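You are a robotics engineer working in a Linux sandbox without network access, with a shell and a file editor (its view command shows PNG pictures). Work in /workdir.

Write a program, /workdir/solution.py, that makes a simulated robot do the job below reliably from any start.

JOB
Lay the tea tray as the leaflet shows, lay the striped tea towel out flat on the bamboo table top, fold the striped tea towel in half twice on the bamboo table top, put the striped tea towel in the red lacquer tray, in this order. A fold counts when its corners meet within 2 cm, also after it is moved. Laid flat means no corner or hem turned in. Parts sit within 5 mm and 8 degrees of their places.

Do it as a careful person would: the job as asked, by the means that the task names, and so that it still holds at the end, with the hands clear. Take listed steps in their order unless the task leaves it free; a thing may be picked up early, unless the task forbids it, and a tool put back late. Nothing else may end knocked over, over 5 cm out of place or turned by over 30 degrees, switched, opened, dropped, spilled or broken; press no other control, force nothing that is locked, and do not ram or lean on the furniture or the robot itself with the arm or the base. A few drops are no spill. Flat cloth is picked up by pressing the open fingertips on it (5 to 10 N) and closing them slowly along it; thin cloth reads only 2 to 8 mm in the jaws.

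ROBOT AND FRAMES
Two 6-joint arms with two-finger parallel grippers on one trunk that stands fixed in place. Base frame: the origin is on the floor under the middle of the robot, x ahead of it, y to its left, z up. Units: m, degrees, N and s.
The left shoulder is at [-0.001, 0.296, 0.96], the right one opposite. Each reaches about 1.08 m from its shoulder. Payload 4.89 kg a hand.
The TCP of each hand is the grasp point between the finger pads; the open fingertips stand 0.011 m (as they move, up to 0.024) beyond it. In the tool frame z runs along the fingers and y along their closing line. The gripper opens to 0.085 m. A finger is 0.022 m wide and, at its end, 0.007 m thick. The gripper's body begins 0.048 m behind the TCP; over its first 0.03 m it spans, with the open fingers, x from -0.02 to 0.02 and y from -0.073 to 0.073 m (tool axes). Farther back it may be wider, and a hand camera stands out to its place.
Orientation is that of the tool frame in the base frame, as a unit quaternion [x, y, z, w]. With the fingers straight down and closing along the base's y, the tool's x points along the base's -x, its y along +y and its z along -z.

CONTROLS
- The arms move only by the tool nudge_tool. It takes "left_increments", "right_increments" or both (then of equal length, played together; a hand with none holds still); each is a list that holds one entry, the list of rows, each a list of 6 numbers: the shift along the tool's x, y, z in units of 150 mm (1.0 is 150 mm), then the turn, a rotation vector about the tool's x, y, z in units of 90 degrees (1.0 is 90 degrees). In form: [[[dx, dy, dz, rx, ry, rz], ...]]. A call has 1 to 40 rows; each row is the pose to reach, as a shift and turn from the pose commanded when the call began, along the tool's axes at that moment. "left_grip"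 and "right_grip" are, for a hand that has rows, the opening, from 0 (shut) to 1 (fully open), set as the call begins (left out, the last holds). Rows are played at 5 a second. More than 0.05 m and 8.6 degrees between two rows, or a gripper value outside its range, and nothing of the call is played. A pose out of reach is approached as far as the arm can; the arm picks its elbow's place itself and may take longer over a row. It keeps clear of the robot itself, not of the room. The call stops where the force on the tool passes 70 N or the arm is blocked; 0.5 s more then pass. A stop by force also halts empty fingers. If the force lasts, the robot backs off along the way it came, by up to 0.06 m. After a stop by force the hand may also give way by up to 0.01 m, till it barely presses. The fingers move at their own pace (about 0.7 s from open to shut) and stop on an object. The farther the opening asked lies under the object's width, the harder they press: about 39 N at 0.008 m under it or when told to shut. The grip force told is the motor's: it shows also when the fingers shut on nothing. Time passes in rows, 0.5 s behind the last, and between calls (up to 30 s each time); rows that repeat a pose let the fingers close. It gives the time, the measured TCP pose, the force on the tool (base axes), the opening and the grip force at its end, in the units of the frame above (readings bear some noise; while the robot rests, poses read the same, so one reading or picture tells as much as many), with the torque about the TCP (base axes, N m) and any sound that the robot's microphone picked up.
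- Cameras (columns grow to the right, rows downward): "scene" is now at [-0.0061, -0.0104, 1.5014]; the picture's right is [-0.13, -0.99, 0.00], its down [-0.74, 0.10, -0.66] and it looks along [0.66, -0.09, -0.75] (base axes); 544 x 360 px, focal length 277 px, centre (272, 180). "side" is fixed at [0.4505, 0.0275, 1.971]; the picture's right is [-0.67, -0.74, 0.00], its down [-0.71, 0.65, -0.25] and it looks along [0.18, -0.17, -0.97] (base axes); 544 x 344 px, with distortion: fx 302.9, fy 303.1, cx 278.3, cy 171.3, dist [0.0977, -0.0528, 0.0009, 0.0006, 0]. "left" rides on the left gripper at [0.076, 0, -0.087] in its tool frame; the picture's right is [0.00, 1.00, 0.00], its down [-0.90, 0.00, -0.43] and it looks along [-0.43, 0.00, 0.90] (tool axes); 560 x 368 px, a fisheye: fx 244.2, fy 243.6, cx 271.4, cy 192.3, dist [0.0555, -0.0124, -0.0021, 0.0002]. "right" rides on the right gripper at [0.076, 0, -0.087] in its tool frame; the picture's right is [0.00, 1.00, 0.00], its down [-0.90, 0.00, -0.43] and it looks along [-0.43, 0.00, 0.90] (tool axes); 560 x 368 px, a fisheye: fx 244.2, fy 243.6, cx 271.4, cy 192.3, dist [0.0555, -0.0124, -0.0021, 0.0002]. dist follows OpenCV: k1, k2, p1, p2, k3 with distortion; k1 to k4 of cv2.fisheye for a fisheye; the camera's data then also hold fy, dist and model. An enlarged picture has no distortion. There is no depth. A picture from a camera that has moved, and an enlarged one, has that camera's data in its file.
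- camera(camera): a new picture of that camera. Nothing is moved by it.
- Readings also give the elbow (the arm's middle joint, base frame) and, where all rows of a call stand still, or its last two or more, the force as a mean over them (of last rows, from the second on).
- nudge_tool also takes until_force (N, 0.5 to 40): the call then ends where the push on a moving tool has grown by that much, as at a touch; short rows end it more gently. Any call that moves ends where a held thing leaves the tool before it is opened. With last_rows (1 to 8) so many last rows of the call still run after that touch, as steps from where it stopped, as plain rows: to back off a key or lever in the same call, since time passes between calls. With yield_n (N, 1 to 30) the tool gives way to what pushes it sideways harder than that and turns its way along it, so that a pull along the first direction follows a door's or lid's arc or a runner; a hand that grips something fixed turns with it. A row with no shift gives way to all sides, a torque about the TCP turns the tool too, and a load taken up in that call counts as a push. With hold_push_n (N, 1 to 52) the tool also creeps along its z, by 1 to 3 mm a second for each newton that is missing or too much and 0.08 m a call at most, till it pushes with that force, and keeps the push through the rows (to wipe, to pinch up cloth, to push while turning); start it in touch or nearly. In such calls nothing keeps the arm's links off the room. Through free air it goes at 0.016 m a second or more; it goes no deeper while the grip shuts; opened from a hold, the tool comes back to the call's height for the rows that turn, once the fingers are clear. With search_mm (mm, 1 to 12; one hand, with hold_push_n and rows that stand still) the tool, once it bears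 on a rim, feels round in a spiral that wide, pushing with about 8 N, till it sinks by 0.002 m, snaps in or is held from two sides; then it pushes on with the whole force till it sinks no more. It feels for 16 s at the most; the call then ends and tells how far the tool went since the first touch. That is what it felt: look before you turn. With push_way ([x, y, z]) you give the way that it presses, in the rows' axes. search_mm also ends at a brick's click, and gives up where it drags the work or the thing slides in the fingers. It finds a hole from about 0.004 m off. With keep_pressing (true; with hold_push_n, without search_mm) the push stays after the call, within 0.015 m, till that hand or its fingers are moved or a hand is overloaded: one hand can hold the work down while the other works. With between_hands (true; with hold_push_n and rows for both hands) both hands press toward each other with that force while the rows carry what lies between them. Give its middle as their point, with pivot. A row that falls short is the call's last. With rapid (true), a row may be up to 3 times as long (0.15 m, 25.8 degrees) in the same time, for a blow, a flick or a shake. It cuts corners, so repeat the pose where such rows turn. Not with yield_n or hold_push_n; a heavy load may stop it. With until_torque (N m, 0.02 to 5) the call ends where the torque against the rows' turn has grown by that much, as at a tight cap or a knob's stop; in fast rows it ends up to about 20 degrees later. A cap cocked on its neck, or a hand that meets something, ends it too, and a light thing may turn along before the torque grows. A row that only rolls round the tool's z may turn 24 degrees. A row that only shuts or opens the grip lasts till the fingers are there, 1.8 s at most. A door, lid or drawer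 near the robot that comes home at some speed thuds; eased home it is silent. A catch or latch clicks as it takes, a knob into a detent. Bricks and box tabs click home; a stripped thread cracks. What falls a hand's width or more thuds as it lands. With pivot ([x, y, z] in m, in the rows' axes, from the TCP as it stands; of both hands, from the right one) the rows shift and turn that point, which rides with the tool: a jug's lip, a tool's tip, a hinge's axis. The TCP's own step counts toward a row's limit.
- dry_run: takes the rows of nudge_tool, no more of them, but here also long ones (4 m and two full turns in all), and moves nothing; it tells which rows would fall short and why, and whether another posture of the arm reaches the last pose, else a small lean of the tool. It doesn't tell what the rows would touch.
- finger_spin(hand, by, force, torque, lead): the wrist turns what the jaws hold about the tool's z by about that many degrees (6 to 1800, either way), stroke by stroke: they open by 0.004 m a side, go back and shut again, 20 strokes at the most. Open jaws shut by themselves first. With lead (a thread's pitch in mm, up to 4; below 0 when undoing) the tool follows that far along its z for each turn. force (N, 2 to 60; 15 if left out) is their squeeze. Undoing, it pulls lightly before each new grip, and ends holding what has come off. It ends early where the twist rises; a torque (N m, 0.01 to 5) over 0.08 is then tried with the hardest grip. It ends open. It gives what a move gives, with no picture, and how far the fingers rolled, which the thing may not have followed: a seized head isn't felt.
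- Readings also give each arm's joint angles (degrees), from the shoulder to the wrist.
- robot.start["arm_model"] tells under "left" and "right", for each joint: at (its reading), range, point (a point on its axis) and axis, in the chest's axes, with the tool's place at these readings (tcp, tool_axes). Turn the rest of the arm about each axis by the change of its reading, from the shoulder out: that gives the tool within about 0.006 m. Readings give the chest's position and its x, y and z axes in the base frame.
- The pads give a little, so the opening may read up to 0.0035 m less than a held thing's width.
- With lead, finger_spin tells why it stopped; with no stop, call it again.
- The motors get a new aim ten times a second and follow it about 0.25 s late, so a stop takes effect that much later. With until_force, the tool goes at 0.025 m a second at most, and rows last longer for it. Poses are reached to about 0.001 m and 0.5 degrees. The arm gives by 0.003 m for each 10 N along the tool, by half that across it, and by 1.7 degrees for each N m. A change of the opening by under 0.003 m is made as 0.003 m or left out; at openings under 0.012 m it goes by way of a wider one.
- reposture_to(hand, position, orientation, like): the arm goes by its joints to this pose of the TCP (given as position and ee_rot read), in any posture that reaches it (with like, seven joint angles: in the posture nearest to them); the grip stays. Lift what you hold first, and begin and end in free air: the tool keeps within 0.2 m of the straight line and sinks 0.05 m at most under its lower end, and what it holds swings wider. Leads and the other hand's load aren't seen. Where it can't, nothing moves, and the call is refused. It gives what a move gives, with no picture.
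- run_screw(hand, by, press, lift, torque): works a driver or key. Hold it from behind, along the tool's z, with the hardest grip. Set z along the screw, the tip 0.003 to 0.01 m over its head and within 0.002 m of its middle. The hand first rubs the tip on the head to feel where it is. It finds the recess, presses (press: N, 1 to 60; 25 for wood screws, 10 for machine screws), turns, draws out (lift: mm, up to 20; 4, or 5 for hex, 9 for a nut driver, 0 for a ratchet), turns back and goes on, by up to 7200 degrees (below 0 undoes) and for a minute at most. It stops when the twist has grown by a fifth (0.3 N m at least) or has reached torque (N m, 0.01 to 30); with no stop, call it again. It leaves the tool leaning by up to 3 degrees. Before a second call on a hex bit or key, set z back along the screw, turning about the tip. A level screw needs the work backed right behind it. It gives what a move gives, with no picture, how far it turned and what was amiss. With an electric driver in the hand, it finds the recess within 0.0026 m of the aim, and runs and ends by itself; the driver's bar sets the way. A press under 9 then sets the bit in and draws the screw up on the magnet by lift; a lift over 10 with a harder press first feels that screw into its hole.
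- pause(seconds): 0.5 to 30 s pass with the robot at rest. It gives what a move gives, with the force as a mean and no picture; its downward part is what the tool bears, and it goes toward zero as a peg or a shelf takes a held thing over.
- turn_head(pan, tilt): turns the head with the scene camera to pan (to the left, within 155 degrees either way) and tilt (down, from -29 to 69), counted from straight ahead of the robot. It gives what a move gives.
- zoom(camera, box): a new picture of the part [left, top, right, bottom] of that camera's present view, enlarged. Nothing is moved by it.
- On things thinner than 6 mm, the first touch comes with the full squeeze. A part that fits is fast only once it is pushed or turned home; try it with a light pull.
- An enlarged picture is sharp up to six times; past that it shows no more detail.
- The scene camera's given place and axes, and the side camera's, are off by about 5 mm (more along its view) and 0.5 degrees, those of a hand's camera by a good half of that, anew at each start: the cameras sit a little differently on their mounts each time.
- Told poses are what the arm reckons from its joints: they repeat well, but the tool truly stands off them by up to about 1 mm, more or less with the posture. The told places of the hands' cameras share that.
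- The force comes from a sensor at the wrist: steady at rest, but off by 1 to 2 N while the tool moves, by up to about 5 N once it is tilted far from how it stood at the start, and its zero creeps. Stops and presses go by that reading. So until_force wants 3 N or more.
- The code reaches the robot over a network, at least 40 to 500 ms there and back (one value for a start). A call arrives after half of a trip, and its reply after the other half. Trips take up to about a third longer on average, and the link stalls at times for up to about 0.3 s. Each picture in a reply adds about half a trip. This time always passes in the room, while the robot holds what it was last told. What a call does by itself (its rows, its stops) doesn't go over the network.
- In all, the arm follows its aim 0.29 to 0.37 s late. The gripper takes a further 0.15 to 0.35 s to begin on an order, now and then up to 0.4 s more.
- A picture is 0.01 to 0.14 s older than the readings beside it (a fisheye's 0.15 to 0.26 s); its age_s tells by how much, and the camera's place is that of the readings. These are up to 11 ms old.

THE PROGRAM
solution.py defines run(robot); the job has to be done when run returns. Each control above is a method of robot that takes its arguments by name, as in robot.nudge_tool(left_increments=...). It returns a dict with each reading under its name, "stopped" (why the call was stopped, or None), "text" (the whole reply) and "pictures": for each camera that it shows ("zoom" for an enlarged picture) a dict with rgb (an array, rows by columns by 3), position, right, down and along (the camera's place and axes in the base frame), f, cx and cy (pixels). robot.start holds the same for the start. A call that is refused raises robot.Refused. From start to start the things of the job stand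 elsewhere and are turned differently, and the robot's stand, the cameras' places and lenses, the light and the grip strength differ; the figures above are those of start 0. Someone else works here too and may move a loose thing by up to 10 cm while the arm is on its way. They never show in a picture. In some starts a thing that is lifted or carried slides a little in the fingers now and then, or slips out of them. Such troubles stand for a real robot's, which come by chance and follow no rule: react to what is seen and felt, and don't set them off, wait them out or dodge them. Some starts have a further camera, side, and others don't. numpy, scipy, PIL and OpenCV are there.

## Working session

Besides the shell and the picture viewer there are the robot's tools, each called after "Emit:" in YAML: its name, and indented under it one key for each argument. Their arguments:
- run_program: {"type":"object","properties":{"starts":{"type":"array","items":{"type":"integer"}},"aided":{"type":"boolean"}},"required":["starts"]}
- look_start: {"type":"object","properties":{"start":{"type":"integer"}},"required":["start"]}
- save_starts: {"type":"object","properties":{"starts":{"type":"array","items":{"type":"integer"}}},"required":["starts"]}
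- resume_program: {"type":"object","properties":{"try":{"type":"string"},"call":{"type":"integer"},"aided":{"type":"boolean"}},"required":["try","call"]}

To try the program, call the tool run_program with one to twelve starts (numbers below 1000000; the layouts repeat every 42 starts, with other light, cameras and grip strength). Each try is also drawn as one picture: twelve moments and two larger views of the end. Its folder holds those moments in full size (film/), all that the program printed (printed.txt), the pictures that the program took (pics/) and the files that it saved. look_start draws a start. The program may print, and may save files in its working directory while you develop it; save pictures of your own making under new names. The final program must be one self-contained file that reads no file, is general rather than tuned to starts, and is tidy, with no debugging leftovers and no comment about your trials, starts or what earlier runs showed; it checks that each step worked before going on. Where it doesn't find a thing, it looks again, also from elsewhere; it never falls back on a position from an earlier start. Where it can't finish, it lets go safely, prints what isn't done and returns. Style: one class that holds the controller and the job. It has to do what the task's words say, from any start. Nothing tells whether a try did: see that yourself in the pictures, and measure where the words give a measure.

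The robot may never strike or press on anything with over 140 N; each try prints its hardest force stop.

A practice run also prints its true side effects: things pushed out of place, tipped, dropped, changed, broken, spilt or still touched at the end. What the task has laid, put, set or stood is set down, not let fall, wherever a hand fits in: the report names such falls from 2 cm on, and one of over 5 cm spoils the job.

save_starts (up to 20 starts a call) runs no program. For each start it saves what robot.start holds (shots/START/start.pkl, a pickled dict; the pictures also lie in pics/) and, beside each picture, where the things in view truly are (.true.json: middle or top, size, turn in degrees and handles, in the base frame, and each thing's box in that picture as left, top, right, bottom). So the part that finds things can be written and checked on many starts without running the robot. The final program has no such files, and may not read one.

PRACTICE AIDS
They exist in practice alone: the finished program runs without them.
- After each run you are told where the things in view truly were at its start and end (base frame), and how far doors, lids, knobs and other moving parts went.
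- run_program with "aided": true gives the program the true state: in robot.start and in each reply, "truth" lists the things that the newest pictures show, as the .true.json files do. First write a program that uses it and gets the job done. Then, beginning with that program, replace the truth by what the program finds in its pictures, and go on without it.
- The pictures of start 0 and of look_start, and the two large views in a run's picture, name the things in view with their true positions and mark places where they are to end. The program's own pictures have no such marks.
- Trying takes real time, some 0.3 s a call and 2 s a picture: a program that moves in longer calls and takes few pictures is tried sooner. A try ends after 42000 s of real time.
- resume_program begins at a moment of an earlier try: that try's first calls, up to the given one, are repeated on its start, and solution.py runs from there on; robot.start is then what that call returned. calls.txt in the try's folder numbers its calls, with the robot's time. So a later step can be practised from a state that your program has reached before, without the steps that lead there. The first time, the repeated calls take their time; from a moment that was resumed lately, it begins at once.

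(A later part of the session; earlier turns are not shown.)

```bash
cd /workdir && cat src/60_cloth.py
```

```text
    # ---------------------------------------------------------------- handling cloth

    def look_down(self, hand, centre, height, radius, yaw=0.0):
        """An enlarged picture of a spot on the table, from a camera that stands that high over it."""
        spot = vec(centre + (0.076 - 0.1 * height) * towards(yaw), TABLE + height - 0.1)
        spot[1] = max(spot[1], self.wall + 0.15)
        self.travel({hand: self.leaned(hand, spot, yaw)}, TABLE + 0.11, grip=OPEN)
        return self.look(hand, vec(centre, TABLE), radius)

    def see_towel(self, hand, centre, height, radius, yaw=0.0):
        return towel_view(self.look_down(hand, centre, height, radius, yaw), centre, radius, self.front)

    def rest(self, hand):
        self.travel({hand: self.leaned(hand, vec(self.front + 0.05, self.wall + 0.52 + 0.33 * SIDE[hand], 1.0))})

    def survey(self):
        self.rest("left")
        return self.see_towel("right", vec(self.front + 0.2, self.lane), 0.47, 0.31)

    def find_red_tray(self):
        for x, y in ((0.22, 0.77), (0.15, 0.72), (0.32, 0.8), (0.22, 0.65)):
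            centre = vec(self.front + x, self.wall + y)
            self.red_tray = find_red_tray(self.look_down("left", centre, 0.45, 0.33), centre)
            if self.red_tray:
                return self.red_tray
        raise RuntimeError("the red tray was not found")

    def find_lane(self):
        """Finds the middle of the free strip between the two trays."""
        middle, turn = self.find_red_tray()
        self.lane = (self.tray[1] + TRAY_HALF[0] + middle[1] - np.abs(towards(90 - turn)) @ RED_TRAY / 2) / 2

    def obstacles(self):
        points, (middle, turn) = map_points(), self.red_tray
        inside = (RED_TRAY / 2 - np.abs((points[..., :2] - middle) @ rot(Z, turn)[:2, :2])).min(-1)
        return widened(np.maximum(self.fixtures(), TABLE + RED_RIM * (np.abs(inside - 0.003) < 0.003)), 0.007)

    def pinch_pose(self, hand, spot, ridge, yaw=0.0, tilt=0.0, opening=PINCH, askew=0):
        """The pose that pinches up a ridge with that heading, as near to a yaw and a tilt as can be, or None."""
        ground, yaw = self.obstacles(), yaw + wrap(ridge - yaw, 180)
        changes = [(turn, more) for turn in range(-askew, askew + 1, 15) for more in range(-40, 41, 10)
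                   if abs(tilt + more) < 46]
        for turn, more in sorted(changes, key=lambda change: np.hypot(1.5 * change[0], change[1])):
            lean = towards(yaw + turn) * (tilt + more)
            place = spot + towards(ridge) * 0.012 * abs(turn) / 45 + 0.008 * unit(lean)
            p = tip_pose(vec(place, TABLE + 0.002), yaw + turn, lean, opening)
            hull = p[:3] + hand_hull(opening) @ axes(p).T
            if (hull[:, 2] > map_height(ground, hull)).all() and self.possible(hand, p + vec(0.03 * Z, 0, 0, 0), opening):
                return p
        return None

    def pinch(self, poses, opening=PINCH):
        """Presses the open fingertips on the cloth and shuts them along it."""
        if any(p is None for p in poses.values()):
            raise RuntimeError("the towel lies where it can't be pinched")
        self.travel({h: p + vec(0.03 * Z, 0, 0, 0) for h, p in poses.items()}, TABLE + 0.1, grip=opening)
        self.move({h: [p + vec(0.003 * Z, 0, 0, 0)] for h, p in poses.items()}, speed=0.05)
        self.set_grip(poses, opening, hold=3, hold_push_n=7)
        self.set_grip(poses, 0, hold=5, hold_push_n=7)
        self.check_hold(poses)

    def holding(self):
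        return [h for h in HANDS if 0.0008 < self.opening(h) < 0.025]

    def check_hold(self, hands):
        if set(hands) - set(self.holding()):
            raise RuntimeError("the towel is not in the fingers")

    def carry(self, paths, speed=0.2, **how):
        stopped = self.move(paths, speed, **how)
        self.check_hold(paths)
        if stopped and "until_force" not in how:
            raise RuntimeError(f"the towel was held up ({stopped})")

    def let_go(self, hands):
        self.set_grip(hands, PINCH, hold=3)
        self.move({h: [self.shifted(h, 0.06 * Z)] for h in hands}, speed=0.1)

    def smooth_out(self, shifts, opening=PINCH):
        """Undoes a pinch: the fingertips press lightly, open, and stroke the gathered cloth outward."""
        self.set_grip(shifts, None, hold=3, hold_push_n=3)
        self.set_grip(shifts, opening + 0.004, hold=2, hold_push_n=3)
        self.move({h: [self.shifted(h, by)] for h, by in shifts.items()}, speed=0.05, hold_push_n=3)
        self.move({h: [self.shifted(h, 0.06 * Z)] for h in shifts}, speed=0.1)

    def take_tip(self, hand, tip, inward, yaw):
        """Looks at a point of the towel from close by, and pinches it."""
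        yaw += np.clip(wrap(heading(inward) - yaw, 180), -60, 60)
        tips = [t for t in find_tips(self.see_towel(hand, tip, 0.21, 0.085, yaw)) if norm(t[0] - tip) < 0.03]
        if not tips:
            raise RuntimeError("the towel's corner is no longer there")
        tip, inward, _ = min(tips, key=lambda t: norm(t[0] - tip))
        self.pinch({hand: self.pinch_pose(hand, tip + INSET * inward, heading(inward), yaw, askew=45)})

    def side_by_side(self, track, span, yaws, lean=(0.0, 0.0)):
        return {h: [self.leaned(h, spot + SIDE[h] * span / 2 * Y, yaws[h], lean, 0) for spot in track] for h in HANDS}

    def hang_taut(self, spot, span, yaws):
        """Lifts the towel between both hands and draws it taut; tells how far apart they then are."""
        self.carry({h: [self.shifted(h, 0.05 * Z), *path]
                    for h, path in self.side_by_side([spot], span - 0.06, yaws).items()}, hold=2)
        self.carry(self.side_by_side([spot], span + 0.02, yaws), speed=0.015, until_force=3.5)
        return self.tip("left")[1] - self.tip("right")[1] - 0.006

    def put_towel_down(self):
        """Lays whatever hangs in the fingers on the free strip, and lets go."""
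        hands = self.holding()
        for hand in set(HANDS) - set(hands):
            self.let_go([hand])
            self.rest(hand)
        if hands:
            middle = np.mean([self.tip(h) for h in hands], axis=0)
            track = [vec(middle[:2], TABLE + 0.46), vec(self.front + 0.24, self.lane + 0.03, TABLE + 0.46),
                     vec(self.front + 0.08, self.lane + 0.03, TABLE + 0.03)]
            self.move({h: [self.leaned(h, spot + (self.tip(h) - middle) * (1, 1, 0), self.at(h)[3], opening=0)
                           for spot in track] for h in hands})
            self.let_go(hands)

    # ---------------------------------------------------------------- spreading the towel

    def drag_out(self, hand):
        """Lets the towel hang from one hand and draws it out sideways; the other takes the corner that trails."""
        other, way = OTHER[hand], SIDE[hand] * Y
        first = vec(self.front + 0.13, self.lane + 0.03, TABLE) - 0.09 * way
        track = [first + a * way + b * Z for a, b in ((0.03, 0.47), (0, 0.46), (0.07, 0.41), (0.38, 0.12))]
        self.carry({hand: [self.shifted(hand, 0.1 * Z),
                           *(self.leaned(hand, spot, -70 * SIDE[hand], opening=0) for spot in track)]})
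        tips = find_tips(self.see_towel(other, first[:2] + 0.03 * way[:2], 0.33, 0.22, -40 * SIDE[other]))
        if not tips:
            raise RuntimeError("the towel shows no corner")
        tip, inward, _ = max(tips, key=lambda t: norm(t[0] - self.tip(hand)[:2]))
        self.take_tip(other, tip, inward, -70 * SIDE[other])

    def take_any_tip(self, hand, view, attempt):
        tips = [t for t in sorted(find_tips(view), key=lambda t: t[2])[:5]
                if self.pinch_pose(hand, t[0] + INSET * t[1], heading(t[1]), -30 * SIDE[hand], askew=15) is not None]
        if not tips:
            raise RuntimeError("the towel has no corner that can be pinched")
        self.take_tip(hand, *tips[attempt % len(tips)][:2], -30 * SIDE[hand])

    def take_diagonal(self, view, attempt):
        """Gets two opposite corners into the hands, whatever the towel's shape."""
        self.take_any_tip("right", view, attempt)
        self.drag_out("right")
        self.let_go(["right"])
        self.drag_out("left")

    def take_short_edge(self):
        """Lays the towel down doubled along its diagonal; one hand changes over to the upper half's corner."""
        yaws, depth = {"left": -90, "right": 90}, TOWEL.prod() / norm(TOWEL)
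        track = laying_track(vec(self.front + 0.015, self.lane + 0.06, TABLE + 0.025), -X, depth, 0.05)
        span = self.hang_taut(track[0], norm(TOWEL) - 2 * INSET, yaws)
        self.carry(self.side_by_side(track, span, yaws), speed=0.15)
        middle = track[-1, :2] + (0.09, 0)
        view = towel_view(self.look_ahead(vec(middle, TABLE), 0.25), middle, 0.15, self.front)
        taker = "left" if wrap(stripe_heading(view, middle, 0.09)[0], 180) > 0 else "right"
        self.let_go([taker])
        kept = self.tip(OTHER[taker])[:2]
        peak = kept + (depth - 0.015, SIDE[taker] * (TOWEL[1] ** 2 / norm(TOWEL) - INSET))
        tips = [t for t in find_tips(self.see_towel(taker, peak, 0.3, 0.17, -30 * SIDE[taker]))
                if norm(t[0] - peak) < 0.06]
        if not tips:
            raise RuntimeError("the towel's third corner was not found")
        self.take_tip(taker, *min(tips, key=lambda t: norm(t[0] - peak))[:2], 0)

    def draw_over_edge(self, turned_over=False):
        """Lets the towel hang in front of the table and draws it in over the edge, which smooths it."""
        yaws = {h: self.at(h)[3] + wrap(44 * SIDE[h] - self.at(h)[3], 180) for h in HANDS}
        if turned_over:
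            yaws = {h: 45 * SIDE[h] for h in HANDS}
        edge = vec(self.front, self.lane, TABLE)
        span = self.hang_taut(edge + (0.1, 0, 0.37), TOWEL[1] - 0.06, yaws)
        track = edge + [(-0.06, 0, 0.36), (-0.06, 0, 0.14), (0.06, 0, 0.04), (0.2, 0, 0.025),
                        (TOWEL[0] - 0.015, 0, 0.02 if turned_over or not V["press"] else 0.005)]
        paths = self.side_by_side(track[:2], span, yaws)
        for hand in HANDS:
            paths[hand] += [self.leaned(hand, spot + SIDE[hand] * span / 2 * Y, yaws[hand],
                                        15 * towards(45 * SIDE[hand]) * (abs(yaws[hand]) > 90), 0) for spot in track[2:]]
        self.carry(paths, speed=0.15)
        if turned_over or not V["press"]:
            self.let_go(HANDS)
        else:
            self.smooth_out({h: vec(0.024 * towards(45 * SIDE[h]), 0) for h in HANDS})

    def edge_grips(self, view, way):
        """Poses that pinch the two open corners of a short edge that faces that way, or None."""
        tips = [t for t in find_tips(view) if t[2] < 1.5]
        for left, right in [(a, b) for a in tips for b in tips]:
            edge = left[0] - right[0]
            ends = {"left": left, "right": right}
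            if (-0.045 < norm(edge) - TOWEL[1] < 0.015 and abs(heading(edge) - 90) < 25
                    and all(inward @ unit(way[:2] + SIDE[h] * Y[:2]) < -0.85 for h, (_, inward, _) in ends.items())):
                poses = {h: self.pinch_pose(h, tip + INSET * inward, heading(inward), askew=45)
                         for h, (tip, inward, _) in ends.items()}
                if all(p is not None for p in poses.values()):
                    return poses
        return None

    def fetch_towel(self, attempt):
        """Looks for the towel beside the free strip, and brings it there."""
        for hand, y in (("left", 0.72), ("right", 0.2)):
            self.rest(OTHER[hand])
            view = self.see_towel(hand, vec(self.front + 0.2 + 0.1 * (attempt % 2), self.wall + y), 0.45, 0.3)
            if find_tips(view):
                self.take_any_tip(hand, view, attempt)
                return self.put_towel_down()
        raise RuntimeError("the towel was not found")

    def spread_towel(self):
        """Works on the towel till it lies flat; gives its corners."""
        tried = []
        for attempt in range(9):
            view = self.survey()
            corners = lies_as(view, TOWEL, 0.012)
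            if corners is not None:
                return corners
            far, near = (self.edge_grips(view, way) for way in (X, -X))
            try:
                if far and tried[-1:] != ["far"]:
                    tried.append("far")
                    self.pinch(far)
                    self.draw_over_edge()
                elif near and tried[-2:] != ["near", "near"]:
                    tried.append("near")
                    self.pinch(near)
                    self.draw_over_edge(turned_over=True)
                elif any(abs(tip[1] - self.lane) < 0.18 for tip, _, _ in find_tips(view)):
                    tried.append("diagonal")
                    self.take_diagonal(view, attempt)
                    self.take_short_edge()
                    self.draw_over_edge()
                else:
                    self.fetch_towel(attempt)
            except RuntimeError as trouble:
                print(f"Spreading the towel anew: {trouble}.")
                self.put_towel_down()
        raise RuntimeError("the towel would not lie flat")

    # ---------------------------------------------------------------- folding the towel

    def lay_down(self, hands, end, way, length, drag):
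        """Lifts the pinched towel till it hangs, and lays it out behind the fingertips, which stop at end."""
        middle = np.mean([self.tip(h) for h in hands], axis=0)
        turn = wrap(heading(way) + 90 - self.at("left")[3], 180)
        track = laying_track(end, way, length, drag)
        track = [vec(middle[:2], track[0, 2]), (vec(middle[:2], track[0, 2]) + track[0]) / 2 + 0.03 * Z, track[0] + 0.02 * Z, *track]
        R, paths = rot(Z, turn), {}
        for hand in hands:
            held, offset = self.at(hand), (self.tip(hand) - middle) * (1, 1, 0)
            offset = R @ (offset - 0.0005 * unit(offset))
            paths[hand] = [self.leaned(hand, spot + offset, held[3] + turn, R[:2, :2] @ held[4:], 0) for spot in track]
        self.carry({h: path[:3] for h, path in paths.items()}, speed=0.12, hold=4)
        self.carry({h: path[3:] for h, path in paths.items()}, speed=0.12)

    def fold(self, ends, grips, way, length, spine):
        """Pinches the towel at both ends of its middle line, lets the halves hang together and lays them down."""
        ridge, opening = unit(ends["left"] - ends["right"]), V["fold"]
        self.pinch({h: self.pinch_pose(h, ends[h] - 0.02 * SIDE[h] * ridge, heading(ridge), *grips[h], opening)
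                    for h in HANDS}, opening)
        self.lay_down(HANDS, vec(spine, TABLE + 0.008) - opening / 2 * way, way, length - opening / 2, 0.04)
        self.let_go(HANDS)

    def folded(self, size):
        corners = lies_as(self.survey(), size, 0.012)
        if corners is None:
            raise RuntimeError("the fold came out uneven")
        return corners

    def fold_lengthwise(self, corners):
        ends = {"left": corners[[0, 3]].mean(0), "right": corners[[1, 2]].mean(0)}
        self.fold(ends, {"left": (0, 20), "right": (0, 0)}, -Y, TOWEL[1] / 2, vec(self.front + 0.195, self.lane - 0.03))
        return self.folded(TOWEL / (1, 2))

    def fold_across(self, corners):
        ends = {"left": corners[[2, 3]].mean(0), "right": corners[[0, 1]].mean(0)}
        self.fold(ends, ABREAST, -X, TOWEL[0] / 2, vec(self.front + 0.04, self.lane + 0.04))
        return self.folded(TOWEL / 2)

    def put_in_tray(self, corners):
        hands, opening = V["hands"], V["carry"]
        middle, turn = self.find_red_tray()
        ridge, way, inset = unit(corners[3] - corners[0]), -vec(towards(turn), 0), opening / 2 + 0.014
        spot = corners[[0, 3]].mean(0) + inset * towards(heading(ridge) - 90)
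        if len(hands) == 1:
            self.rest("right")
            self.pinch({"left": self.pinch_pose("left", spot, heading(ridge), -90, 0, opening)}, opening)
        else:
            self.pinch({h: self.pinch_pose(h, spot + SIDE[h] * (TOWEL[1] / 4 - 0.02) * ridge, heading(ridge),
                                           *ABREAST[h], opening) for h in HANDS}, opening)
        length = TOWEL[0] / 2 - inset - opening / 2
        self.lay_down(hands, vec(middle, TABLE + RED_FLOOR + 0.008) + (length - TOWEL[0] / 4) * way, way, length + 0.01, 0.03)
        self.smooth_out({h: way * (opening / 2 + 0.003) for h in hands}, opening)
        self.rest("right")
        if lies_as(self.see_towel("left", middle, 0.35, 0.17), TOWEL / 2, 0.012) is None:
            raise RuntimeError("the towel came to lie untidily in the tray")
```

```bash
cd /workdir && cat src/25_teavision.py src/50_tea.py
```

```text
def find_table(pic):
    """The x of the table's front edge and the y of its right edge, which stands at the wall."""
    points = grid((0.65, -0.25), (0.45, 0.65), 0.002, TABLE)
    tone, seen = sample(pic, points)
    wood = materials(tone)["wood"] & seen
    top = largest(grown(grown(wood, -12), 12))
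    edges = []
    for axis in (0, 1):
        border = top & np.roll(seen & ~top, 1, axis) & np.roll(seen & ~wood, 6, axis)
        votes = ndimage.gaussian_filter1d(border.sum(1 - axis).astype(float), 1.5)
        edges.append(points[0, 0, axis] + (votes.argmax() - 0.5) * 0.002 if votes.max() > 12 else None)
    return edges


def on_tray(tray, local, height):
    """Base-frame places of points given in the axes of the tea tray (x, y, heading)."""
    flat = tray[:2] + np.atleast_2d(local) @ rot(Z, tray[2])[:2, :2].T
    return np.c_[flat, np.full(len(flat), TABLE + height)]


def find_tea_tray(pic):
    """The empty tea tray's place (x, y, heading), by the pattern of its recesses."""
    points = grid((0.7, -0.25), (0.35, 0.55), 0.002, TABLE + TRAY_TOP)
    tone, seen = sample(pic, points)
    dark = seen & (tone[..., 0] < 0.72 * cv2.morphologyEx(tone[..., 0], cv2.MORPH_CLOSE, disc(17)))
    small = np.array(round_spots(dark, points, RECESS_RADII[1], 0.6))
    for large in round_spots(dark, points, RECESS_RADII[0], 0.6) if len(small) >= 3 else []:
        trays = [vec(large[:2] - RECESSES[0, 0] * towards(a), a) for a in range(-180, 180)]
        misses = [norm(on_tray(t, RECESSES[1:], TRAY_TOP)[:, None] - small).min(1).max() for t in trays]
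        if min(misses) < 0.008:
            return trays[np.argmin(misses)]
    return None


def find_recesses(pic, tray, reach=0.012):
    """The middles of those recesses that lie open in a picture, by their numbers."""
    rings = [fit_ring(pic, p, r, lambda tone: np.log(tone[..., 0] + 0.3), reach)
             for p, r in zip(on_tray(tray, RECESSES, TRAY_TOP), RECESS_RADII)]
    return {i: ring[0] for i, ring in enumerate(rings) if ring and abs(ring[1] - RECESS_RADII[i]) < 0.0015}


def fit_mount(pics, tray):
    """How a hand's camera sits on its mount, and the tray's place, from several views of the recesses."""
    views = [(pic, i, project(pic, p)) for pic in pics for i, p in find_recesses(pic, tray).items()]
    if len(views) < 3 * len(pics):
        return None

    def misses(v):
        places = on_tray(tray + v[6:], RECESSES, TRAY_TOP)
        angles = [(project(remounted(pic, v[:6]), places[i]) - pixel) / pic["f"] for pic, i, pixel in views]
        return vec(np.ravel(angles) / 0.001, v[:3] / 0.004, v[3:6] / 0.005)

    fit = optimize.least_squares(misses, np.zeros(9), loss="soft_l1", x_scale=vec(np.full(8, 0.003), 1))
    return (fit.x[:6], tray + fit.x[6:]) if np.abs(fit.fun).max() < 8 else None


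def find_parts(pic, area):
    """Rough places of the tea things within an area (front, back, right, left): (kind, foot)."""
    def view(height):
        points = grid((np.mean(area[:2]), np.mean(area[2:])), np.diff(area)[::2] / 2 + 0.05, 0.002, TABLE + height)
        tone, seen = sample(pic, points)
        x, y = points[..., 0], points[..., 1]
        inside = (x > area[0] + 0.005) & (x < area[1]) & (y > area[2] + 0.012) & (y < area[3])
        return points, {k: m & seen for k, m in materials(tone).items()}, inside & grown(seen, -8)

    points, made, inside = view(0.033)
    cups = round_spots(made["pale"] & ~grown(made["teal"], 1), points, 0.025, 0.55, inside)
    lacquer = grown(grown(made["red"], -20), 32)
    pots = round_spots(made["clay"] & ~lacquer, points, 0.034, 0.62, inside)
    points, made, inside = view(0.011)
    lids = round_spots(made["clay"] & ~lacquer, points, 0.0245, 0.55, inside)
    depth = [np.percentile(sample(pic, grid(p, 0.016, 0.002, TABLE + 0.055))[0][..., 0], 30) for p in pots]
    pots = [pots[i] for i in np.argsort(depth)[:1]]
    lids = [p for p in lids if all(norm(p[:2] - q[:2]) > 0.045 for q in pots)]
    return [(kind, vec(p[:2], TABLE)) for kind, spots in (("teapot", pots), ("lid", lids), ("cup", cups)) for p in spots]


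def measure_part(pic, kind, foot, reach=0.012, held=False):
    """The exact place of a part's foot; the height of a held part follows from how large it looks."""
    radius, height = PARTS[kind]["ring"]
    shade = {"teapot": lambda tone: np.log(tone[..., 0] + 0.1), "lid": lambda tone: -clay_share(tone),
             "cup": lambda tone: -np.log(tone[..., 2] + 0.1) - hues(tone)[0]}[kind]
    ring = fit_ring(pic, foot + height * Z, radius, shade, reach)
    if ring is None or abs(ring[1] - radius) > 0.0025:
        return None
    scale = radius / ring[1] if held else 1.0
    return pic["position"] + (ring[0] - pic["position"]) * scale - height * Z


def teapot_limbs(foot, spout):
    """Spout and handle as balls (middle, radius), for a spout that points to that heading."""
    balls = np.vstack([np.linspace(a, b, 6) for limb in (SPOUT, HANDLE) for a, b in zip(limb, limb[1:])])
    return [(foot + vec(towards(spout) * out, up), radius) for out, up, radius in balls]


def find_spout(pics, foot):
    """The heading of the teapot's spout, and by how much (mm2) it fits better than the opposite one."""
    step, headings = 0.0007, np.arange(-180, 180, 1.5)
    points = grid(foot, 0.095, step, foot[2] + 0.03)
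    body = [(foot + h * Z, np.interp(h, (0.006, 0.017, 0.038, 0.052), (0.023, 0.034, 0.034, 0.024)))
            for h in np.arange(0, 0.056, 0.003)]

    def outline(eye, balls):
        mask = np.zeros(points.shape[:2], np.uint8)
        for middle, radius in balls:
            scale = (eye[2] - points[0, 0, 2]) / (eye[2] - middle[2])
            i, j, _ = (eye + (middle - eye) * scale - points[0, 0]) / step * 16
            cv2.circle(mask, (int(j), int(i)), int(radius * scale / step * 16), 1, -1, shift=4)
        return mask > 0

    scores = np.zeros(len(headings))
    for pic in pics:
        tone, seen = sample(pic, points)
        gain = (2 * clay_share(tone) - 0.8) * (seen & ~outline(pic["position"], body))
        scores += [gain[outline(pic["position"], teapot_limbs(foot, a))].sum() for a in headings]
    scores = ndimage.gaussian_filter1d(scores, 1, mode="wrap") * (1000 * step) ** 2
    best = headings[scores.argmax()]
    return best, scores.max() - scores[np.abs(wrap(headings - best)) > 90].max()


def find_leaflet(pic, behind):
    """The x at which the leaflet begins, seen in a picture that shows the table beyond x = behind."""
    points = grid((behind + 0.1, pic["position"][1]), (0.1, 0.4), 0.002, TABLE)
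    tone, seen = sample(pic, points)
    made = materials(tone)
    paper = grown(grown(made["pale"] & seen & ~grown(made["teal"], 8), -2), 2)
    paper &= np.maximum.accumulate(made["wood"] & seen, axis=0)
    return points[paper.sum(1) > 8, 0, 0].min(initial=behind + 0.08)


def map_points():
    return grid((0.7, -0.15), (0.5, 0.7), MAP_STEP, TABLE)


def map_height(heights, points):
    """What a height map holds at some points."""
    cells = np.round((points[..., :2] - (0.2, -0.85)) / MAP_STEP).astype(int)
    return heights[tuple(np.moveaxis(np.clip(cells, 0, np.array(heights.shape) - 1), -1, 0))]


def widened(heights, by):
    return cv2.dilate(heights, disc(by / MAP_STEP))


def hold_pose(kind, foot, yaw, tilt, higher=0.0):
    """The pose of a hand that holds a part, tilted about the line between its pads."""
    width, height = PARTS[kind]["grip"]
    p = pose(foot + height * Z, yaw, towards(yaw) * tilt)
    across, upright = np.abs(towards(90 - tilt))
    beyond = (height - PARTS[kind]["low"] - higher - 0.011 * across) / upright
    return p + vec(axes(p)[:, 2] * (beyond - fingertip(width)), 0, 0, 0)


def lid_is_on(pic, place):
    return True

    # ---------------------------------------------------------------- the workplace

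    def off_wall(self, hand, p, opening=OPEN):
        """The pose, moved away from the wall if it lies too near it."""
        for _ in range(3):
            room = self.wall_room(hand, p, opening)
            if room is None or room > WALL_MARGIN / 2:
                break
            p = p + vec(0, WALL_MARGIN - room, 0, 0, 0, 0)
        return p

    def route(self, hand, target, height=TRAVEL):
        """A way for an empty hand: up to a safe height, across, and down."""
        ends = [vec(p[:2], max(p[2], height), p[3:]) for p in (self.at(hand), target)]
        across = [self.off_wall(hand, p, self.opening(hand)) for p in np.linspace(*ends, 7)[1:-1]]
        return [ends[0], *across, ends[1], target]

    def travel(self, targets, height=TRAVEL, **how):
        stopped = self.move({h: self.route(h, p, height) for h, p in targets.items()}, hold=1, **how)
        if stopped:
            raise RuntimeError(f"a hand was stopped on its way ({stopped})")

    def find_workplace(self):
        """Finds the table's edges, the leaflet and the tea tray, and how the right camera sits."""
        self.travel({"left": LEFT_REST, "right": pose((0.6, -0.3, 1.1))})
        for x, y in ((0.6, -0.3), (0.5, -0.3), (0.7, -0.3), (0.55, -0.2)):
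            self.travel({"right": self.leaned("right", vec(x, y, 1.1))})
            self.front, self.wall = find_table(self.look("right"))
            if self.front is not None and self.wall is not None:
                break
        else:
            raise RuntimeError("the table's edges were not found")
        for attempt in range(4):
            pic = self.overview(attempt)
            tray = find_tea_tray(pic)
            fitted = None if tray is None else fit_mount(self.views_of(on_tray(tray, (0.015, 0), TRAY_TOP)[0]), tray)
            if fitted:
                self.mount["right"], self.tray = fitted
                pic = remounted(pic, self.mount["right"])
                self.front, self.wall = (old if new is None else new
                                         for old, new in zip((self.front, self.wall), find_table(pic)))
                self.back = find_leaflet(pic, self.tray[0] + TRAY_HALF[1])
                return
        raise RuntimeError("the tea tray was not found")

    def views_of(self, spot):
        pics = []
        for yaw in (-75, 0, 75):
            self.travel({"right": self.leaned("right", spot + vec(0.03 * towards(yaw), 0.15), yaw)})
            pics.append(self.look("right", spot, 0.12))
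        return pics

    def overview(self, attempt=0):
        """A picture of the table's right half, each further attempt from another place."""
        offset = ((0, 0), (-0.04, 0.12), (0.04, -0.05), (0, 0.25))[attempt % 4]
        self.travel({"right": self.leaned("right", vec(vec(self.front + 0.2, self.wall + 0.26) + offset, 1.07))})
        return self.look("right")

    def parts_in(self, pic):
        parts = []
        for kind, foot in find_parts(pic, vec(self.front, self.back - 0.02, self.wall, self.wall + 0.9)):
            eye = pic["position"]
            raised = eye + (foot - eye) * (1 - RECESS_FLOOR / (eye[2] - TABLE))
            parts.append((kind, raised if self.over_tea_tray(raised) else foot))
        return parts

    def over_tea_tray(self, points):
        return (np.abs((points[..., :2] - self.tray[:2]) @ rot(Z, self.tray[2])[:2, :2]) < TRAY_HALF).all(-1)

    def fixtures(self, loose=()):
        """How high the tea tray, the leaflet, the seated parts and some loose ones stand."""
        points = map_points()
        layers = [TRAY_TOP * self.over_tea_tray(points), np.clip(3 * (points[..., 0] - self.back), 0, 0.3)]
        for kind, foot in [*loose, *self.seated]:
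            top = foot[2] - TABLE + PARTS[kind]["height"]
            layers.append(top * (norm(points[..., :2] - foot[:2]) < PARTS[kind]["radius"]))
        for middle, radius in teapot_limbs(self.seated[0][1], self.tray[2]) if self.seated else []:
            layers.append((middle[2] + radius - TABLE) * (norm(points[..., :2] - middle[:2]) < radius))
        return TABLE + np.max(layers, axis=0)

    def height_map(self, pic, without):
        """How high things stand on the table, leaving out the part whose foot is given."""
        points = map_points()
        tone, seen = sample(pic, points)
        made = materials(tone)
        teal = grown(made["teal"] & seen & (points[..., 0] > self.front), -1)
        cloth = grown(teal, 6) & ~made["wood"]
        heap = cloth * np.minimum(0.015 + MAP_STEP * ndimage.distance_transform_edt(cloth), 0.08)
        lacquer = 0.02 * grown(grown(made["red"] & seen, -16), 18)
        loose = [part for part in self.parts_in(pic) if norm(part[1][:2] - without[:2]) > 0.02]
        return np.maximum(self.fixtures(loose), TABLE + np.maximum(heap, lacquer))

    # ---------------------------------------------------------------- the tea tray

    def lay_tea_tray(self):
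        self.find_workplace()
        places = on_tray(self.tray, RECESSES, RECESS_FLOOR)
        self.seat("teapot", places[0])
        self.seat("lid", self.seated[0][1] + LID_SEAT * Z)
        for place in places[1:]:
            self.seat("cup", place)

    def seat(self, kind, place):
        """Brings a part to its place, again and again till it is seen to sit there."""
        misses = 0
        for _ in range(10):
            found = self.locate(kind, misses)
            if found is None:
                misses += 1
            elif self.transfer(kind, *found, place) and self.sits(kind, place):
                return
        raise RuntimeError(f"the {kind} could not be set in its place")

    def locate(self, kind, attempt):
        """A loose part of that kind: its foot, its spout's heading if it has one, and the things round it."""
        wide = self.overview(attempt)
        loose = [foot for k, foot in self.parts_in(wide)
                 if k == kind and all(norm(foot[:2] - f[:2]) > 0.02 for s, f in self.seated if s == kind)]
        wanted = 3 - sum(k == "cup" for k, _ in self.seated) if kind == "cup" else 1
        for rough in sorted(loose[:wanted + attempt], key=lambda foot: norm(foot[:2] - self.tray[:2])):
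            above = vec(rough[0] + 0.02, max(rough[1], self.wall + 0.12), TRAVEL)
            self.travel({"right": self.leaned("right", above)}, grip=OPEN)
            near = self.look("right", rough + 0.02 * Z, 0.1)
            foot = measure_part(near, kind, rough, 0.02)
            if foot is not None:
                heights = self.height_map(wide, foot)
                return foot, self.spout_heading(near, foot) if kind == "teapot" else None, heights
        return None

    def spout_heading(self, pic, foot):
        """Where spout and handle look too much alike, a view from their side tells them apart."""
        spout, lead = find_spout([pic], foot)
        if lead < 40:
            yaw = wrap(spout + 90, 180)
            above = vec(foot[:2] - 0.04 * towards(yaw), TRAVEL)
            self.travel({"right": self.leaned("right", np.maximum(above, (0, self.wall + 0.13, 0)), yaw)})
            spout, _ = find_spout([pic, self.look("right", foot + 0.03 * Z, 0.1)], foot)
        return spout

    def sits(self, kind, place):
        pic = self.look("right", place + 0.02 * Z, 0.08)
        foot = measure_part(pic, kind, place, 0.008)
        if kind == "lid":
            good = lid_is_on(pic, place)
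        else:
            good = foot is not None and norm(foot - place) < 0.0033
        if good and kind == "teapot":
            good = abs(wrap(find_spout([pic], foot)[0] - self.tray[2], 180)) < 5
        if good:
            self.seated.append((kind, place if kind == "lid" else foot))
        return good

    def plan_transfer(self, kind, foot, spout, heights, place, turn):
        """The poses in which to take and to set down a part; turn None leaves its heading free."""
        opening = PARTS[kind]["grip"][0] + GRIP_PLAY
        yaws = range(-165, 166, 15) if spout is None else [
            wrap(spout + side + off) for side in (0, 180) for off in range(-40, 41, 10)]
        for margin, higher in ((0.010, 0), (0.005, 0), (0.005, 0.012 * (kind != "lid")), (0.0025, 0)):
            ground, plans = widened(heights, margin), []

            def fits(p):
                hull = p[:3] + hand_hull(opening) @ axes(p).T
                return ((hull[:, 2] > map_height(ground, hull) + 0.001).all()
                        and self.possible("right", p, opening, min(WALL_MARGIN, 2 * margin)))

            for tilt in range(-55, 31, 5):
                takes = [p for p in (hold_pose(kind, foot, yaw, tilt, higher) for yaw in yaws) if fits(p)]
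                if turn is None:
                    sets = [p for p in (hold_pose(kind, place, yaw, tilt, higher) for yaw in yaws) if takes and fits(p)]
                    pairs = [(a, b) for a in takes for b in sets]
                else:
                    pairs = [(a, hold_pose(kind, place, wrap(a[3] + turn), tilt, higher)) for a in takes]
                    pairs = [(a, b) for a, b in pairs if fits(b)]
                for a, b in pairs:
                    askew = 0 if spout is None else abs(wrap(a[3] - spout, 180))
                    cost = abs(tilt + 5) + max(tilt, 0) + abs(a[3] - b[3]) / 8 + abs(a[3] - 30) / 15 + askew / 3
                    plans.append((cost, a, b))
            if plans:
                return min(plans, key=lambda plan: plan[0])[1:]
        return None

    def plan_stopover(self, kind, foot, spout, heights, turn):
        """A free spot away from the wall where a part can be set down and taken anew, with the poses for it."""
        spots = grid((self.front + 0.17, self.wall + 0.35), (0.12, 0.24), 0.015, TABLE).reshape(-1, 3)
        for room in (0.085, 0.07):
            free = spots[map_height(widened(heights, room), spots) < TABLE + 0.002]
            cost = norm(free - foot) + 3 * np.maximum(self.wall + 0.22 - free[:, 1], 0)
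            for spot in free[np.argsort(cost)[:6:2]]:
                for share in (1, 0.7, 0.4) if turn else (1,):
                    plan = self.plan_transfer(kind, foot, spout, heights, spot, turn and turn * share)
                    if plan:
                        return spot, plan
        raise RuntimeError(f"the {kind} stands where the hand can't take it")

    def transfer(self, kind, foot, spout, heights, place):
        """Moves a part toward its place; tells whether it was set down there."""
        width = PARTS[kind]["grip"][0]
        turn = None if spout is None else wrap(self.tray[2] - spout)
        goal, plan = place, self.plan_transfer(kind, foot, spout, heights, place, turn)
        if plan is None:
            goal, plan = self.plan_stopover(kind, foot, spout, heights, turn)
        take, put = plan
        done = (self.take_part(kind, foot, take, heights)
                and self.carry_part(kind, take[:3] - foot, put, goal, heights)
                and self.set_part_down(kind, put[:3] - goal, goal))
        self.set_grip(["right"], width + GRIP_PLAY)
        self.go("right", self.shifted("right", 0.03 * Z), self.shifted("right", (0, 0.003, 0.08)), speed=0.1, hold=1)
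        return done and goal is place

    def take_part(self, kind, foot, take, heights):
        width = PARTS[kind]["grip"][0]
        self.travel({"right": take + vec(0.055 * Z, 0, 0, 0)}, grip=width + GRIP_PLAY)
        exact = measure_part(self.look("right", foot + PARTS[kind]["ring"][1] * Z, 0.05), kind, foot, 0.008)
        if exact is None:
            return False
        take = take + vec(exact - foot, 0, 0, 0)
        self.go("right", take + vec((PARTS[kind]["height"] - PARTS[kind]["low"] + 0.005) * Z, 0, 0, 0), speed=0.1)
        if self.go("right", take, speed=0.025, until_force=5):
            return False
        self.set_grip(["right"], width - 0.011, hold=4)
        return self.holds(kind)

    def holds(self, kind):
        return abs(self.opening("right") + 0.0015 - PARTS[kind]["grip"][0]) < 0.006

    def carry_part(self, kind, reach, put, goal, heights):
        """Carries the held part upright to just above its goal, low and round what is in the way."""
        start, width = self.at("right"), PARTS[kind]["grip"][0]
        origin = start[:3] - reach
        under_part, under_hand = widened(heights, PARTS[kind]["radius"] + 0.012), widened(heights, 0.012)
        under_limbs = widened(heights, 0.07) - 0.012 if kind == "teapot" else under_part
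        turns = np.linspace(0, put[3] - start[3], 31)
        bends = grid((origin + goal) / 2, 0.12, 0.03, TABLE).reshape(-1, 3)
        bends = np.maximum(bends, (self.front + 0.04, min(origin[1], goal[1]), 0))
        tracks = [np.vstack([np.linspace(origin, b, 16), np.linspace(b, goal, 16)[1:]]) for b in bends]
        track = min(tracks, key=lambda t: norm(np.diff(t[:, :2], axis=0)) @ (1 + 100 * (map_height(under_part, t[1:]) - TABLE)))
        path = []
        for spot, turn in zip(track, turns):
            R = rot(Z, turn)
            p = self.off_wall("right", pose(vec(spot[:2], 0) + R @ reach, start[3] + turn, R[:2, :2] @ start[4:]), width)
            hull, spot = p[:3] + hand_hull(width) @ axes(p).T, p[:3] - R @ reach
            p[2] += 0.012 + max(map_height(under_part, spot), map_height(under_limbs, spot),
                                (map_height(under_hand, hull) - hull[:, 2]).max())
            path.append(p)
        path = np.array(path)
        along = vec(0, np.cumsum(norm(np.diff(path[:, :2], axis=0))))
        path[:, 2] = (path[:, 2] - np.abs(along - along[:, None])).max(1)
        hover = put + vec(HOVER * Z, 0, 0, 0)
        stopped = self.go("right", vec(start[:2], path[0, 2], start[3:]), *path, hover, speed=0.12, hold=1)
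        return not stopped and self.holds(kind)

    def set_part_down(self, kind, reach, goal):
        """Sees how the part now hangs in the fingers, brings it over its goal and lowers it till it bears."""
        expected = self.at("right")[:3] - reach
        pic = self.look("right", expected + PARTS[kind]["ring"][1] * Z, 0.06)
        foot = None if kind == "lid" else measure_part(pic, kind, expected, held=True)
        seated = self.shifted("right", goal - (expected if foot is None else foot))
        if self.go("right", seated + vec(0.009 * Z, 0, 0, 0), speed=0.04):
            return False
        self.go("right", seated - vec(0.008 * Z, 0, 0, 0), speed=0.007, until_force=3.5)
        return self.holds(kind)
```

```bash
cd /workdir && cat dev/debug.py dev/e8.py dev/e7.py dev/mk.sh dev/blob.py dev/util.py dev/sum.py dev/sv.py dev/lk.py; ls runs/012_start0 | head -30; cat runs/012_start0/printed.txt | tail -30
```

```text
import time, pickle, traceback
np.set_printoptions(precision=4, suppress=True, linewidth=200)
class Dev(TeaJob):
    def __init__(s, robot):
        s.t0 = time.time(); s.n = 0; s.truth = {}; s.tag = ''
        s.note(robot.start)
        super().__init__(robot)
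    def note(s, r):
        names = {t['name'] for t in r.get('truth', [])}
        for n in names: s.truth[n] = [t for t in r['truth'] if t['name'] == n]
    def call(s, name, **kw):
        r = super().call(name, **kw); s.n += 1; s.note(r)
        if r.get('stopped') and 'as much as was asked' not in r['stopped']: s.log('STOP', r['stopped'])
        for k in r:
            if 'sound' in k or 'heard' in k or 'short' in k: s.log(k, r[k])
        return r
    def log(s, *a): print(f"[{s.n}|{s.now['time_s']:.0f}s|{time.time()-s.t0:.0f}]", *a)
    def look(s, hand, *a, **k): return s.keep(super().look(hand, *a, **k), hand)
    def look_ahead(s, *a): return s.keep(super().look_ahead(*a), 'scene')
    def gap(s):
        B=[np.vstack([arm_balls(s.arm[h],s.joints(h)),np.c_[s.frame(h)[0]+hand_hull(s.opening(h))@s.frame(h)[1].T,np.zeros(len(hand_hull(0)))]]) for h in HANDS]
        return (norm(B[0][:,None,:3]-B[1][None,:,:3])-B[0][:,3:]-B[1][:,3]).min()
    def play(s, rows, grip=None, **o):
        r=super().play(rows,grip,**o)
        for h,p in rows.items():
            e=norm(s.at(h)[:3]-p[-1][:3])
            if e>.004 and not o: s.log('SHORT',h,brief(p[-1]),brief(s.at(h)),s.now['text'][:200].replace('\n',' | '))
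        if s.gap()<.015: s.log('GAP',s.gap())
        return r
    def cloth(s,tag):
        t=s.truth.get('striped tea towel')
        if t: s.log('TOWEL',tag,np.round((np.array(t[0]['own_corners'])-(s.front,s.wall,TABLE))*1000).astype(int).tolist(),t[0]['lies_open'],t[0]['top_z'],[s.opening(h) for h in HANDS])
    def snap(s,tag,z=.82):
        old,s.tag=s.tag,'snap'; s.look_ahead(vec(s.front+.17,s.wall+.5,z),.36); s.tag=old; s.cloth(tag)
    def keep(s, pic, hand):
        d = {k: v for k, v in pic.items() if k not in ('tone','rgb','mask')}
        d.update(png=cv2.imencode('.png',np.dstack([pic['rgb'],pic['mask']]))[1], truth=dict(s.truth), hand=hand, tag=s.tag, now={k:v for k,v in s.now.items() if k not in('pictures','truth')})
        pickle.dump(d, open(f'look{s.n:03d}.pkl', 'wb'))
        return pic

def brief(v):
    if isinstance(v, dict): return 'pic' if 'rgb' in v else {k: brief(x) for k, x in v.items()}
    if isinstance(v, np.ndarray): return v.round(4).tolist() if v.size <= 12 else f'arr{v.shape}'
    if isinstance(v, (list, tuple)): return [brief(x) for x in v[:8]]
    if isinstance(v, (float, np.floating)): return round(float(v), 4)
    if isinstance(v, np.bool_): return bool(v)
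    return v
def trace(*names):
    for name in names:
        def wrapit(name=name):
            f = getattr(TeaJob, name)
            def g(s, *a, **k):
                old, s.tag = s.tag, name
                r = f(s, *a, **k); s.tag = old
                s.log(name, brief(a), '->', brief(r)); return r
            setattr(Dev, name, g)
        wrapit()
def tracef(*names):
    for name in names:
        def wrapit(name=name):
            f = globals()[name]
            def g(*a, **k):
                r = f(*a, **k); print('   ', name, brief(a), '->', brief(r)); return r
            globals()[name] = g
        wrapit()
_logfile = open('log.txt', 'w')
_print = print
def print(*a, **k): _print(*a, **k, file=_logfile, flush=True)

import base64, zlib, types
def checkpoint(s, name=''):
    d = {k: v for k, v in s.__dict__.items() if k not in ('robot', 'first', 'now', 't0')}
    pickle.dump(d, open(f'state{s.n:03d}.pkl', 'wb')); s.log('CHECKPOINT', s.n, name)
def resumed(robot):
    first, state = pickle.loads(zlib.decompress(base64.b64decode(BLOB)))
    s = Dev(types.SimpleNamespace(start=first)); s.robot = robot; s.__dict__.update(state)
    s.call('pause', seconds=0.5)
    return s
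V={}
trace('take_part','set_part_down','sits','locate','take_tip','hang_taut','take_diagonal','take_short_edge','draw_over_edge','put_towel_down','fetch_towel'); tracef('measure_part')
_carry=TeaJob.carry; _pinch=TeaJob.pinch; _lies=lies_as; _survey=TeaJob.survey
def carry(s,*a,**k):
    _carry(s,*a,**k); s.log('F',[s.now[h+'_force'] for h in HANDS]); s.snap('carry')
def pinch(s,p,*a):
    try: _pinch(s,p,*a)
    finally: s.log('pinch',brief(p),[s.opening(h) for h in p])
def survey(s):
    old,s.tag=s.tag,'survey'; v=_survey(s); s.tag=old; return v
Dev.carry=carry; Dev.pinch=pinch; Dev.survey=survey
def lies_as(view,size,tol):
    r=fit_sheet(view); ok=_lies(view,size,tol); S.cloth('check%d'%round(np.log2(TOWEL.prod()/size.prod())))
    S.log('SHEET',ok is not None,r and (np.round(1000*norm(r[0]-np.roll(r[0],-1,0))).tolist(),brief(r[1])),'area %.3f'%(view['towel'].sum()*VIEW_STEP**2/size.prod())); checkpoint(S); return ok
def run(robot):
    global S
    s=S=Dev(robot); g=np.random.default_rng(int(robot.start['pictures']['scene']['rgb'].sum()))
    V.update(press=g.random()<.7,fold=g.choice([.042,.06]),hands=[['left'],HANDS][g.integers(2)],carry=g.choice([.06,.08])); s.log('VARIANT',V)
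    try:
        s.lay_tea_tray(); checkpoint(s); s.find_lane()
        s.put_in_tray(s.fold_across(s.fold_lengthwise(s.spread_towel()))); s.log('DONE')
    except Exception: print(traceback.format_exc())
trace('find_red_tray','take_tip','hang_taut','survey'); 
_carry=TeaJob.carry; _pinch=TeaJob.pinch
def carry(s,*a,**k):
    _carry(s,*a,**k); s.log('F',[s.now[h+'_force'] for h in HANDS]); s.snap('carry')
def pinch(s,p):
    try: _pinch(s,p)
    finally: s.log('pinch',brief(p),[s.opening(h) for h in p])
Dev.carry=carry; Dev.pinch=pinch
def sheet(s,tag):
    r=fit_sheet(s.survey()); s.cloth(tag); s.log('SHEET',brief(r[0]-(s.front,s.wall)),brief(norm(r[0]-np.roll(r[0],1,0))),brief(r[1])); checkpoint(s); return r[0]
def run(robot):
    s=resumed(robot)
    try:
        s.find_lane(); s.take_diagonal(s.survey()); s.take_short_edge(); s.draw_over_edge()
        s.fold_lengthwise(sheet(s,'flat')); s.fold_across(sheet(s,'fold1')); s.put_in_tray(sheet(s,'fold2')); s.find_red_tray(); s.cloth('end')
    except Exception: print(traceback.format_exc())
cd /workdir; cat src/[0-8]*.py dev/debug.py $1 > solution.py; python3 -c "import ast;ast.parse(open('solution.py').read())"
# usage: blob.py start (statefile | python dict)
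import sys,pickle,base64,zlib,numpy as np
st=pickle.load(open(f'/workdir/shots/{sys.argv[1]}/start.pkl','rb'))
for p in st['pictures'].values(): p['rgb']=p['rgb']*0
state=pickle.load(open(sys.argv[2],'rb')) if sys.argv[2].endswith('.pkl') else eval(sys.argv[2])
open('/workdir/solution.py','a').write('\nBLOB=%r\n'%base64.b64encode(zlib.compress(pickle.dumps((st,state)))).decode())
import glob, json, pickle, sys
sys.path.insert(0,'/workdir/dev')
from montage import montage
from PIL import Image
for f in sorted(glob.glob('/workdir/src/[0-3]*.py')): exec(compile(open(f).read(),f,'exec'))
np.set_printoptions(precision=4, suppress=True, linewidth=200)
def truth(i):
    T={}
    for f in glob.glob(f'/workdir/shots/{i}/pics/*.true.json'):
        for t in json.load(open(f))['things']: T[t['name'],tuple(t.get('centre',t.get('top')))]=t
    return list(T.values())
def prep(pic):
    pic['tone']=(pic['rgb'].astype(np.float32)+1)/wood_colour(pic['rgb'],pic['mask']); return pic
def startpic(i,h):
    st=pickle.load(open(f'/workdir/shots/{i}/start.pkl','rb')); pic=st['pictures'][h]
    pic['mask']=unhidden(pic,np.array(st[h+'_position'])+finger_blocks(st[h+'_gripper_width'])@Rotation.from_quat(st[h+'_ee_rot']).as_matrix().T) if h!='scene' else np.ones(pic['rgb'].shape[:2],np.uint8)
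    return prep(pic)
def filepic(f):
    pic={k:(np.array(v) if isinstance(v,list) else v) for k,v in json.load(open(f.replace('.png','.json'))).items()}
    pic['rgb']=np.array(Image.open(f).convert('RGB')); pic['mask']=np.ones(pic['rgb'].shape[:2],np.uint8)
    return prep(pic)
def disp(tone,seen=None):
    im=np.clip(tone*np.array([190,150,95]),0,255).astype(np.uint8)
    if seen is not None: im[~seen]=im[~seen]//2+np.array([60,0,60],np.uint8)
    return im
def flip(im): return np.ascontiguousarray(im[::-1,::-1])
def lookpic(f):
    p=pickle.load(open(f,'rb')); im=cv2.imdecode(p.pop('png'),cv2.IMREAD_UNCHANGED); p['rgb']=np.ascontiguousarray(im[...,:3]); p['mask']=np.ascontiguousarray(im[...,3]); p['file']=f
    return prep(p)
def looks(pat,tag=None):
    out=[]
    for f in sorted(glob.glob(f'/workdir/runs/{pat}/**/look*.pkl',recursive=True)):
        p=lookpic(f)
        if tag is None or p['tag']==tag: out.append(p)
    return out
def drawview(pic,view,marks=(),truthc=None):
    tone,seen=sample(pic,view['points']); im=np.ascontiguousarray(disp(tone,seen)); o=view['points'][0,0,:2]
    px=lambda p:tuple(np.round((np.asarray(p)[:2]-o)/VIEW_STEP).astype(int)[::-1].tolist())
    im[view['towel']&~grown(view['towel'],-1)]=(255,255,0)
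    tips=find_tips(view)
    for t,d,f in tips: cv2.line(im,px(t),px(t+.026*d),(255,0,0) if f<1 else (0,0,255),1)
    for c in truthc if truthc is not None else []: cv2.circle(im,px(c),3,(255,0,255),1)
    for m in marks: cv2.circle(im,px(m),2,(0,255,0),-1)
    im=flip(im)
    for t,d,f in tips:
        u=px(t); cv2.putText(im,'%.1f'%f,(im.shape[1]-u[0]+3,im.shape[0]-u[1]),0,.35,(0,0,0),1)
    return im
import glob,re,sys
for d in sorted(glob.glob('/workdir/runs/'+sys.argv[1]+'*'),key=lambda d:int(d.split('start')[1])):
    L=open(d+'/log.txt').read().splitlines(); print('==',d.split('/')[-1],[l.split('VARIANT')[1] for l in L if 'VARIANT' in l],[l.split(']')[0] for l in L if l.startswith('[')][-1]); row=''
    for l in L:
        n=l[1:].split('|')[0]
        if ' pinch {' in l: row+=' p'+'/'.join('%.1f'%(1000*x) for x in eval(l[l.rindex('['):]))
        if 'TOWEL check' in l: row+=' open '+l.split(']]')[1].split()[0]
        if 'draw_over_edge' in l: row+=' draw'
        if 'SHEET' in l: print('  ',n,row,l.split('SHEET')[1].replace('.0,',',').replace('.0]',']')); row=''
        if 'anew' in l: row+=' !'+l.split(':')[1][:45]
    print('   END',row,L[-1][:120])
# rectified surveys: sv.py runpat minopen maxopen cols [max]
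exec(open('/workdir/dev/util.py').read())
a=sys.argv; ims=[];lab=[]
for f in sorted(glob.glob(f'/workdir/runs/{a[1]}/look*.pkl')):
    p=pickle.load(open(f,'rb'))
    if p['tag']!='survey': continue
    T=p['truth']['striped tea towel'][0]
    if not float(a[2])<=T['lies_open']<=float(a[3]): continue
    p=lookpic(f); F=p['truth']['bamboo table top'][0]['top'][0]-.345
    v=towel_view(p,T['centre'],(.21,.18),F); ims.append(drawview(p,v,(),T['own_corners'])); lab.append(f.split('start')[1][:-4].replace('look','')+' %.2f'%T['lies_open'])
montage(ims[:int(a[5]) if len(a)>5 else 99],'view/m.jpg',int(a[4]),1.1,lab)
# usage: lk.py runpattern cols width [first last] [tag]
exec(open('/workdir/dev/util.py').read())
a=sys.argv; lo,hi=(int(a[4]),int(a[5])) if len(a)>5 else (0,9999)
L=[p for p in looks(a[1]) if lo<=int(p['file'].split('look')[-1][:-4])<=hi and (len(a)<7 or p['tag'] in a[6].split(','))]; w=int(a[3])
im=lambda p:cv2.resize(p['rgb'],(w,w*p['rgb'].shape[0]//p['rgb'].shape[1]),interpolation=cv2.INTER_AREA)
montage([im(p) for p in L],'view/m.jpg',int(a[2]),1,[p['file'].split('start')[-1][:-4].replace('look','')+' '+p['tag'] for p in L])
calls.txt
film
film.png
log.txt
look003.pkl
look005.pkl
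look007.pkl
look009.pkl
look011.pkl
look013.pkl
look015.pkl
look017.pkl
look022.pkl
look027.pkl
look029.pkl
look031.pkl
look033.pkl
look038.pkl
look043.pkl
look045.pkl
look047.pkl
look049.pkl
look054.pkl
look059.pkl
look061.pkl
look063.pkl
look065.pkl
look070.pkl
look075.pkl
look077.pkl
```

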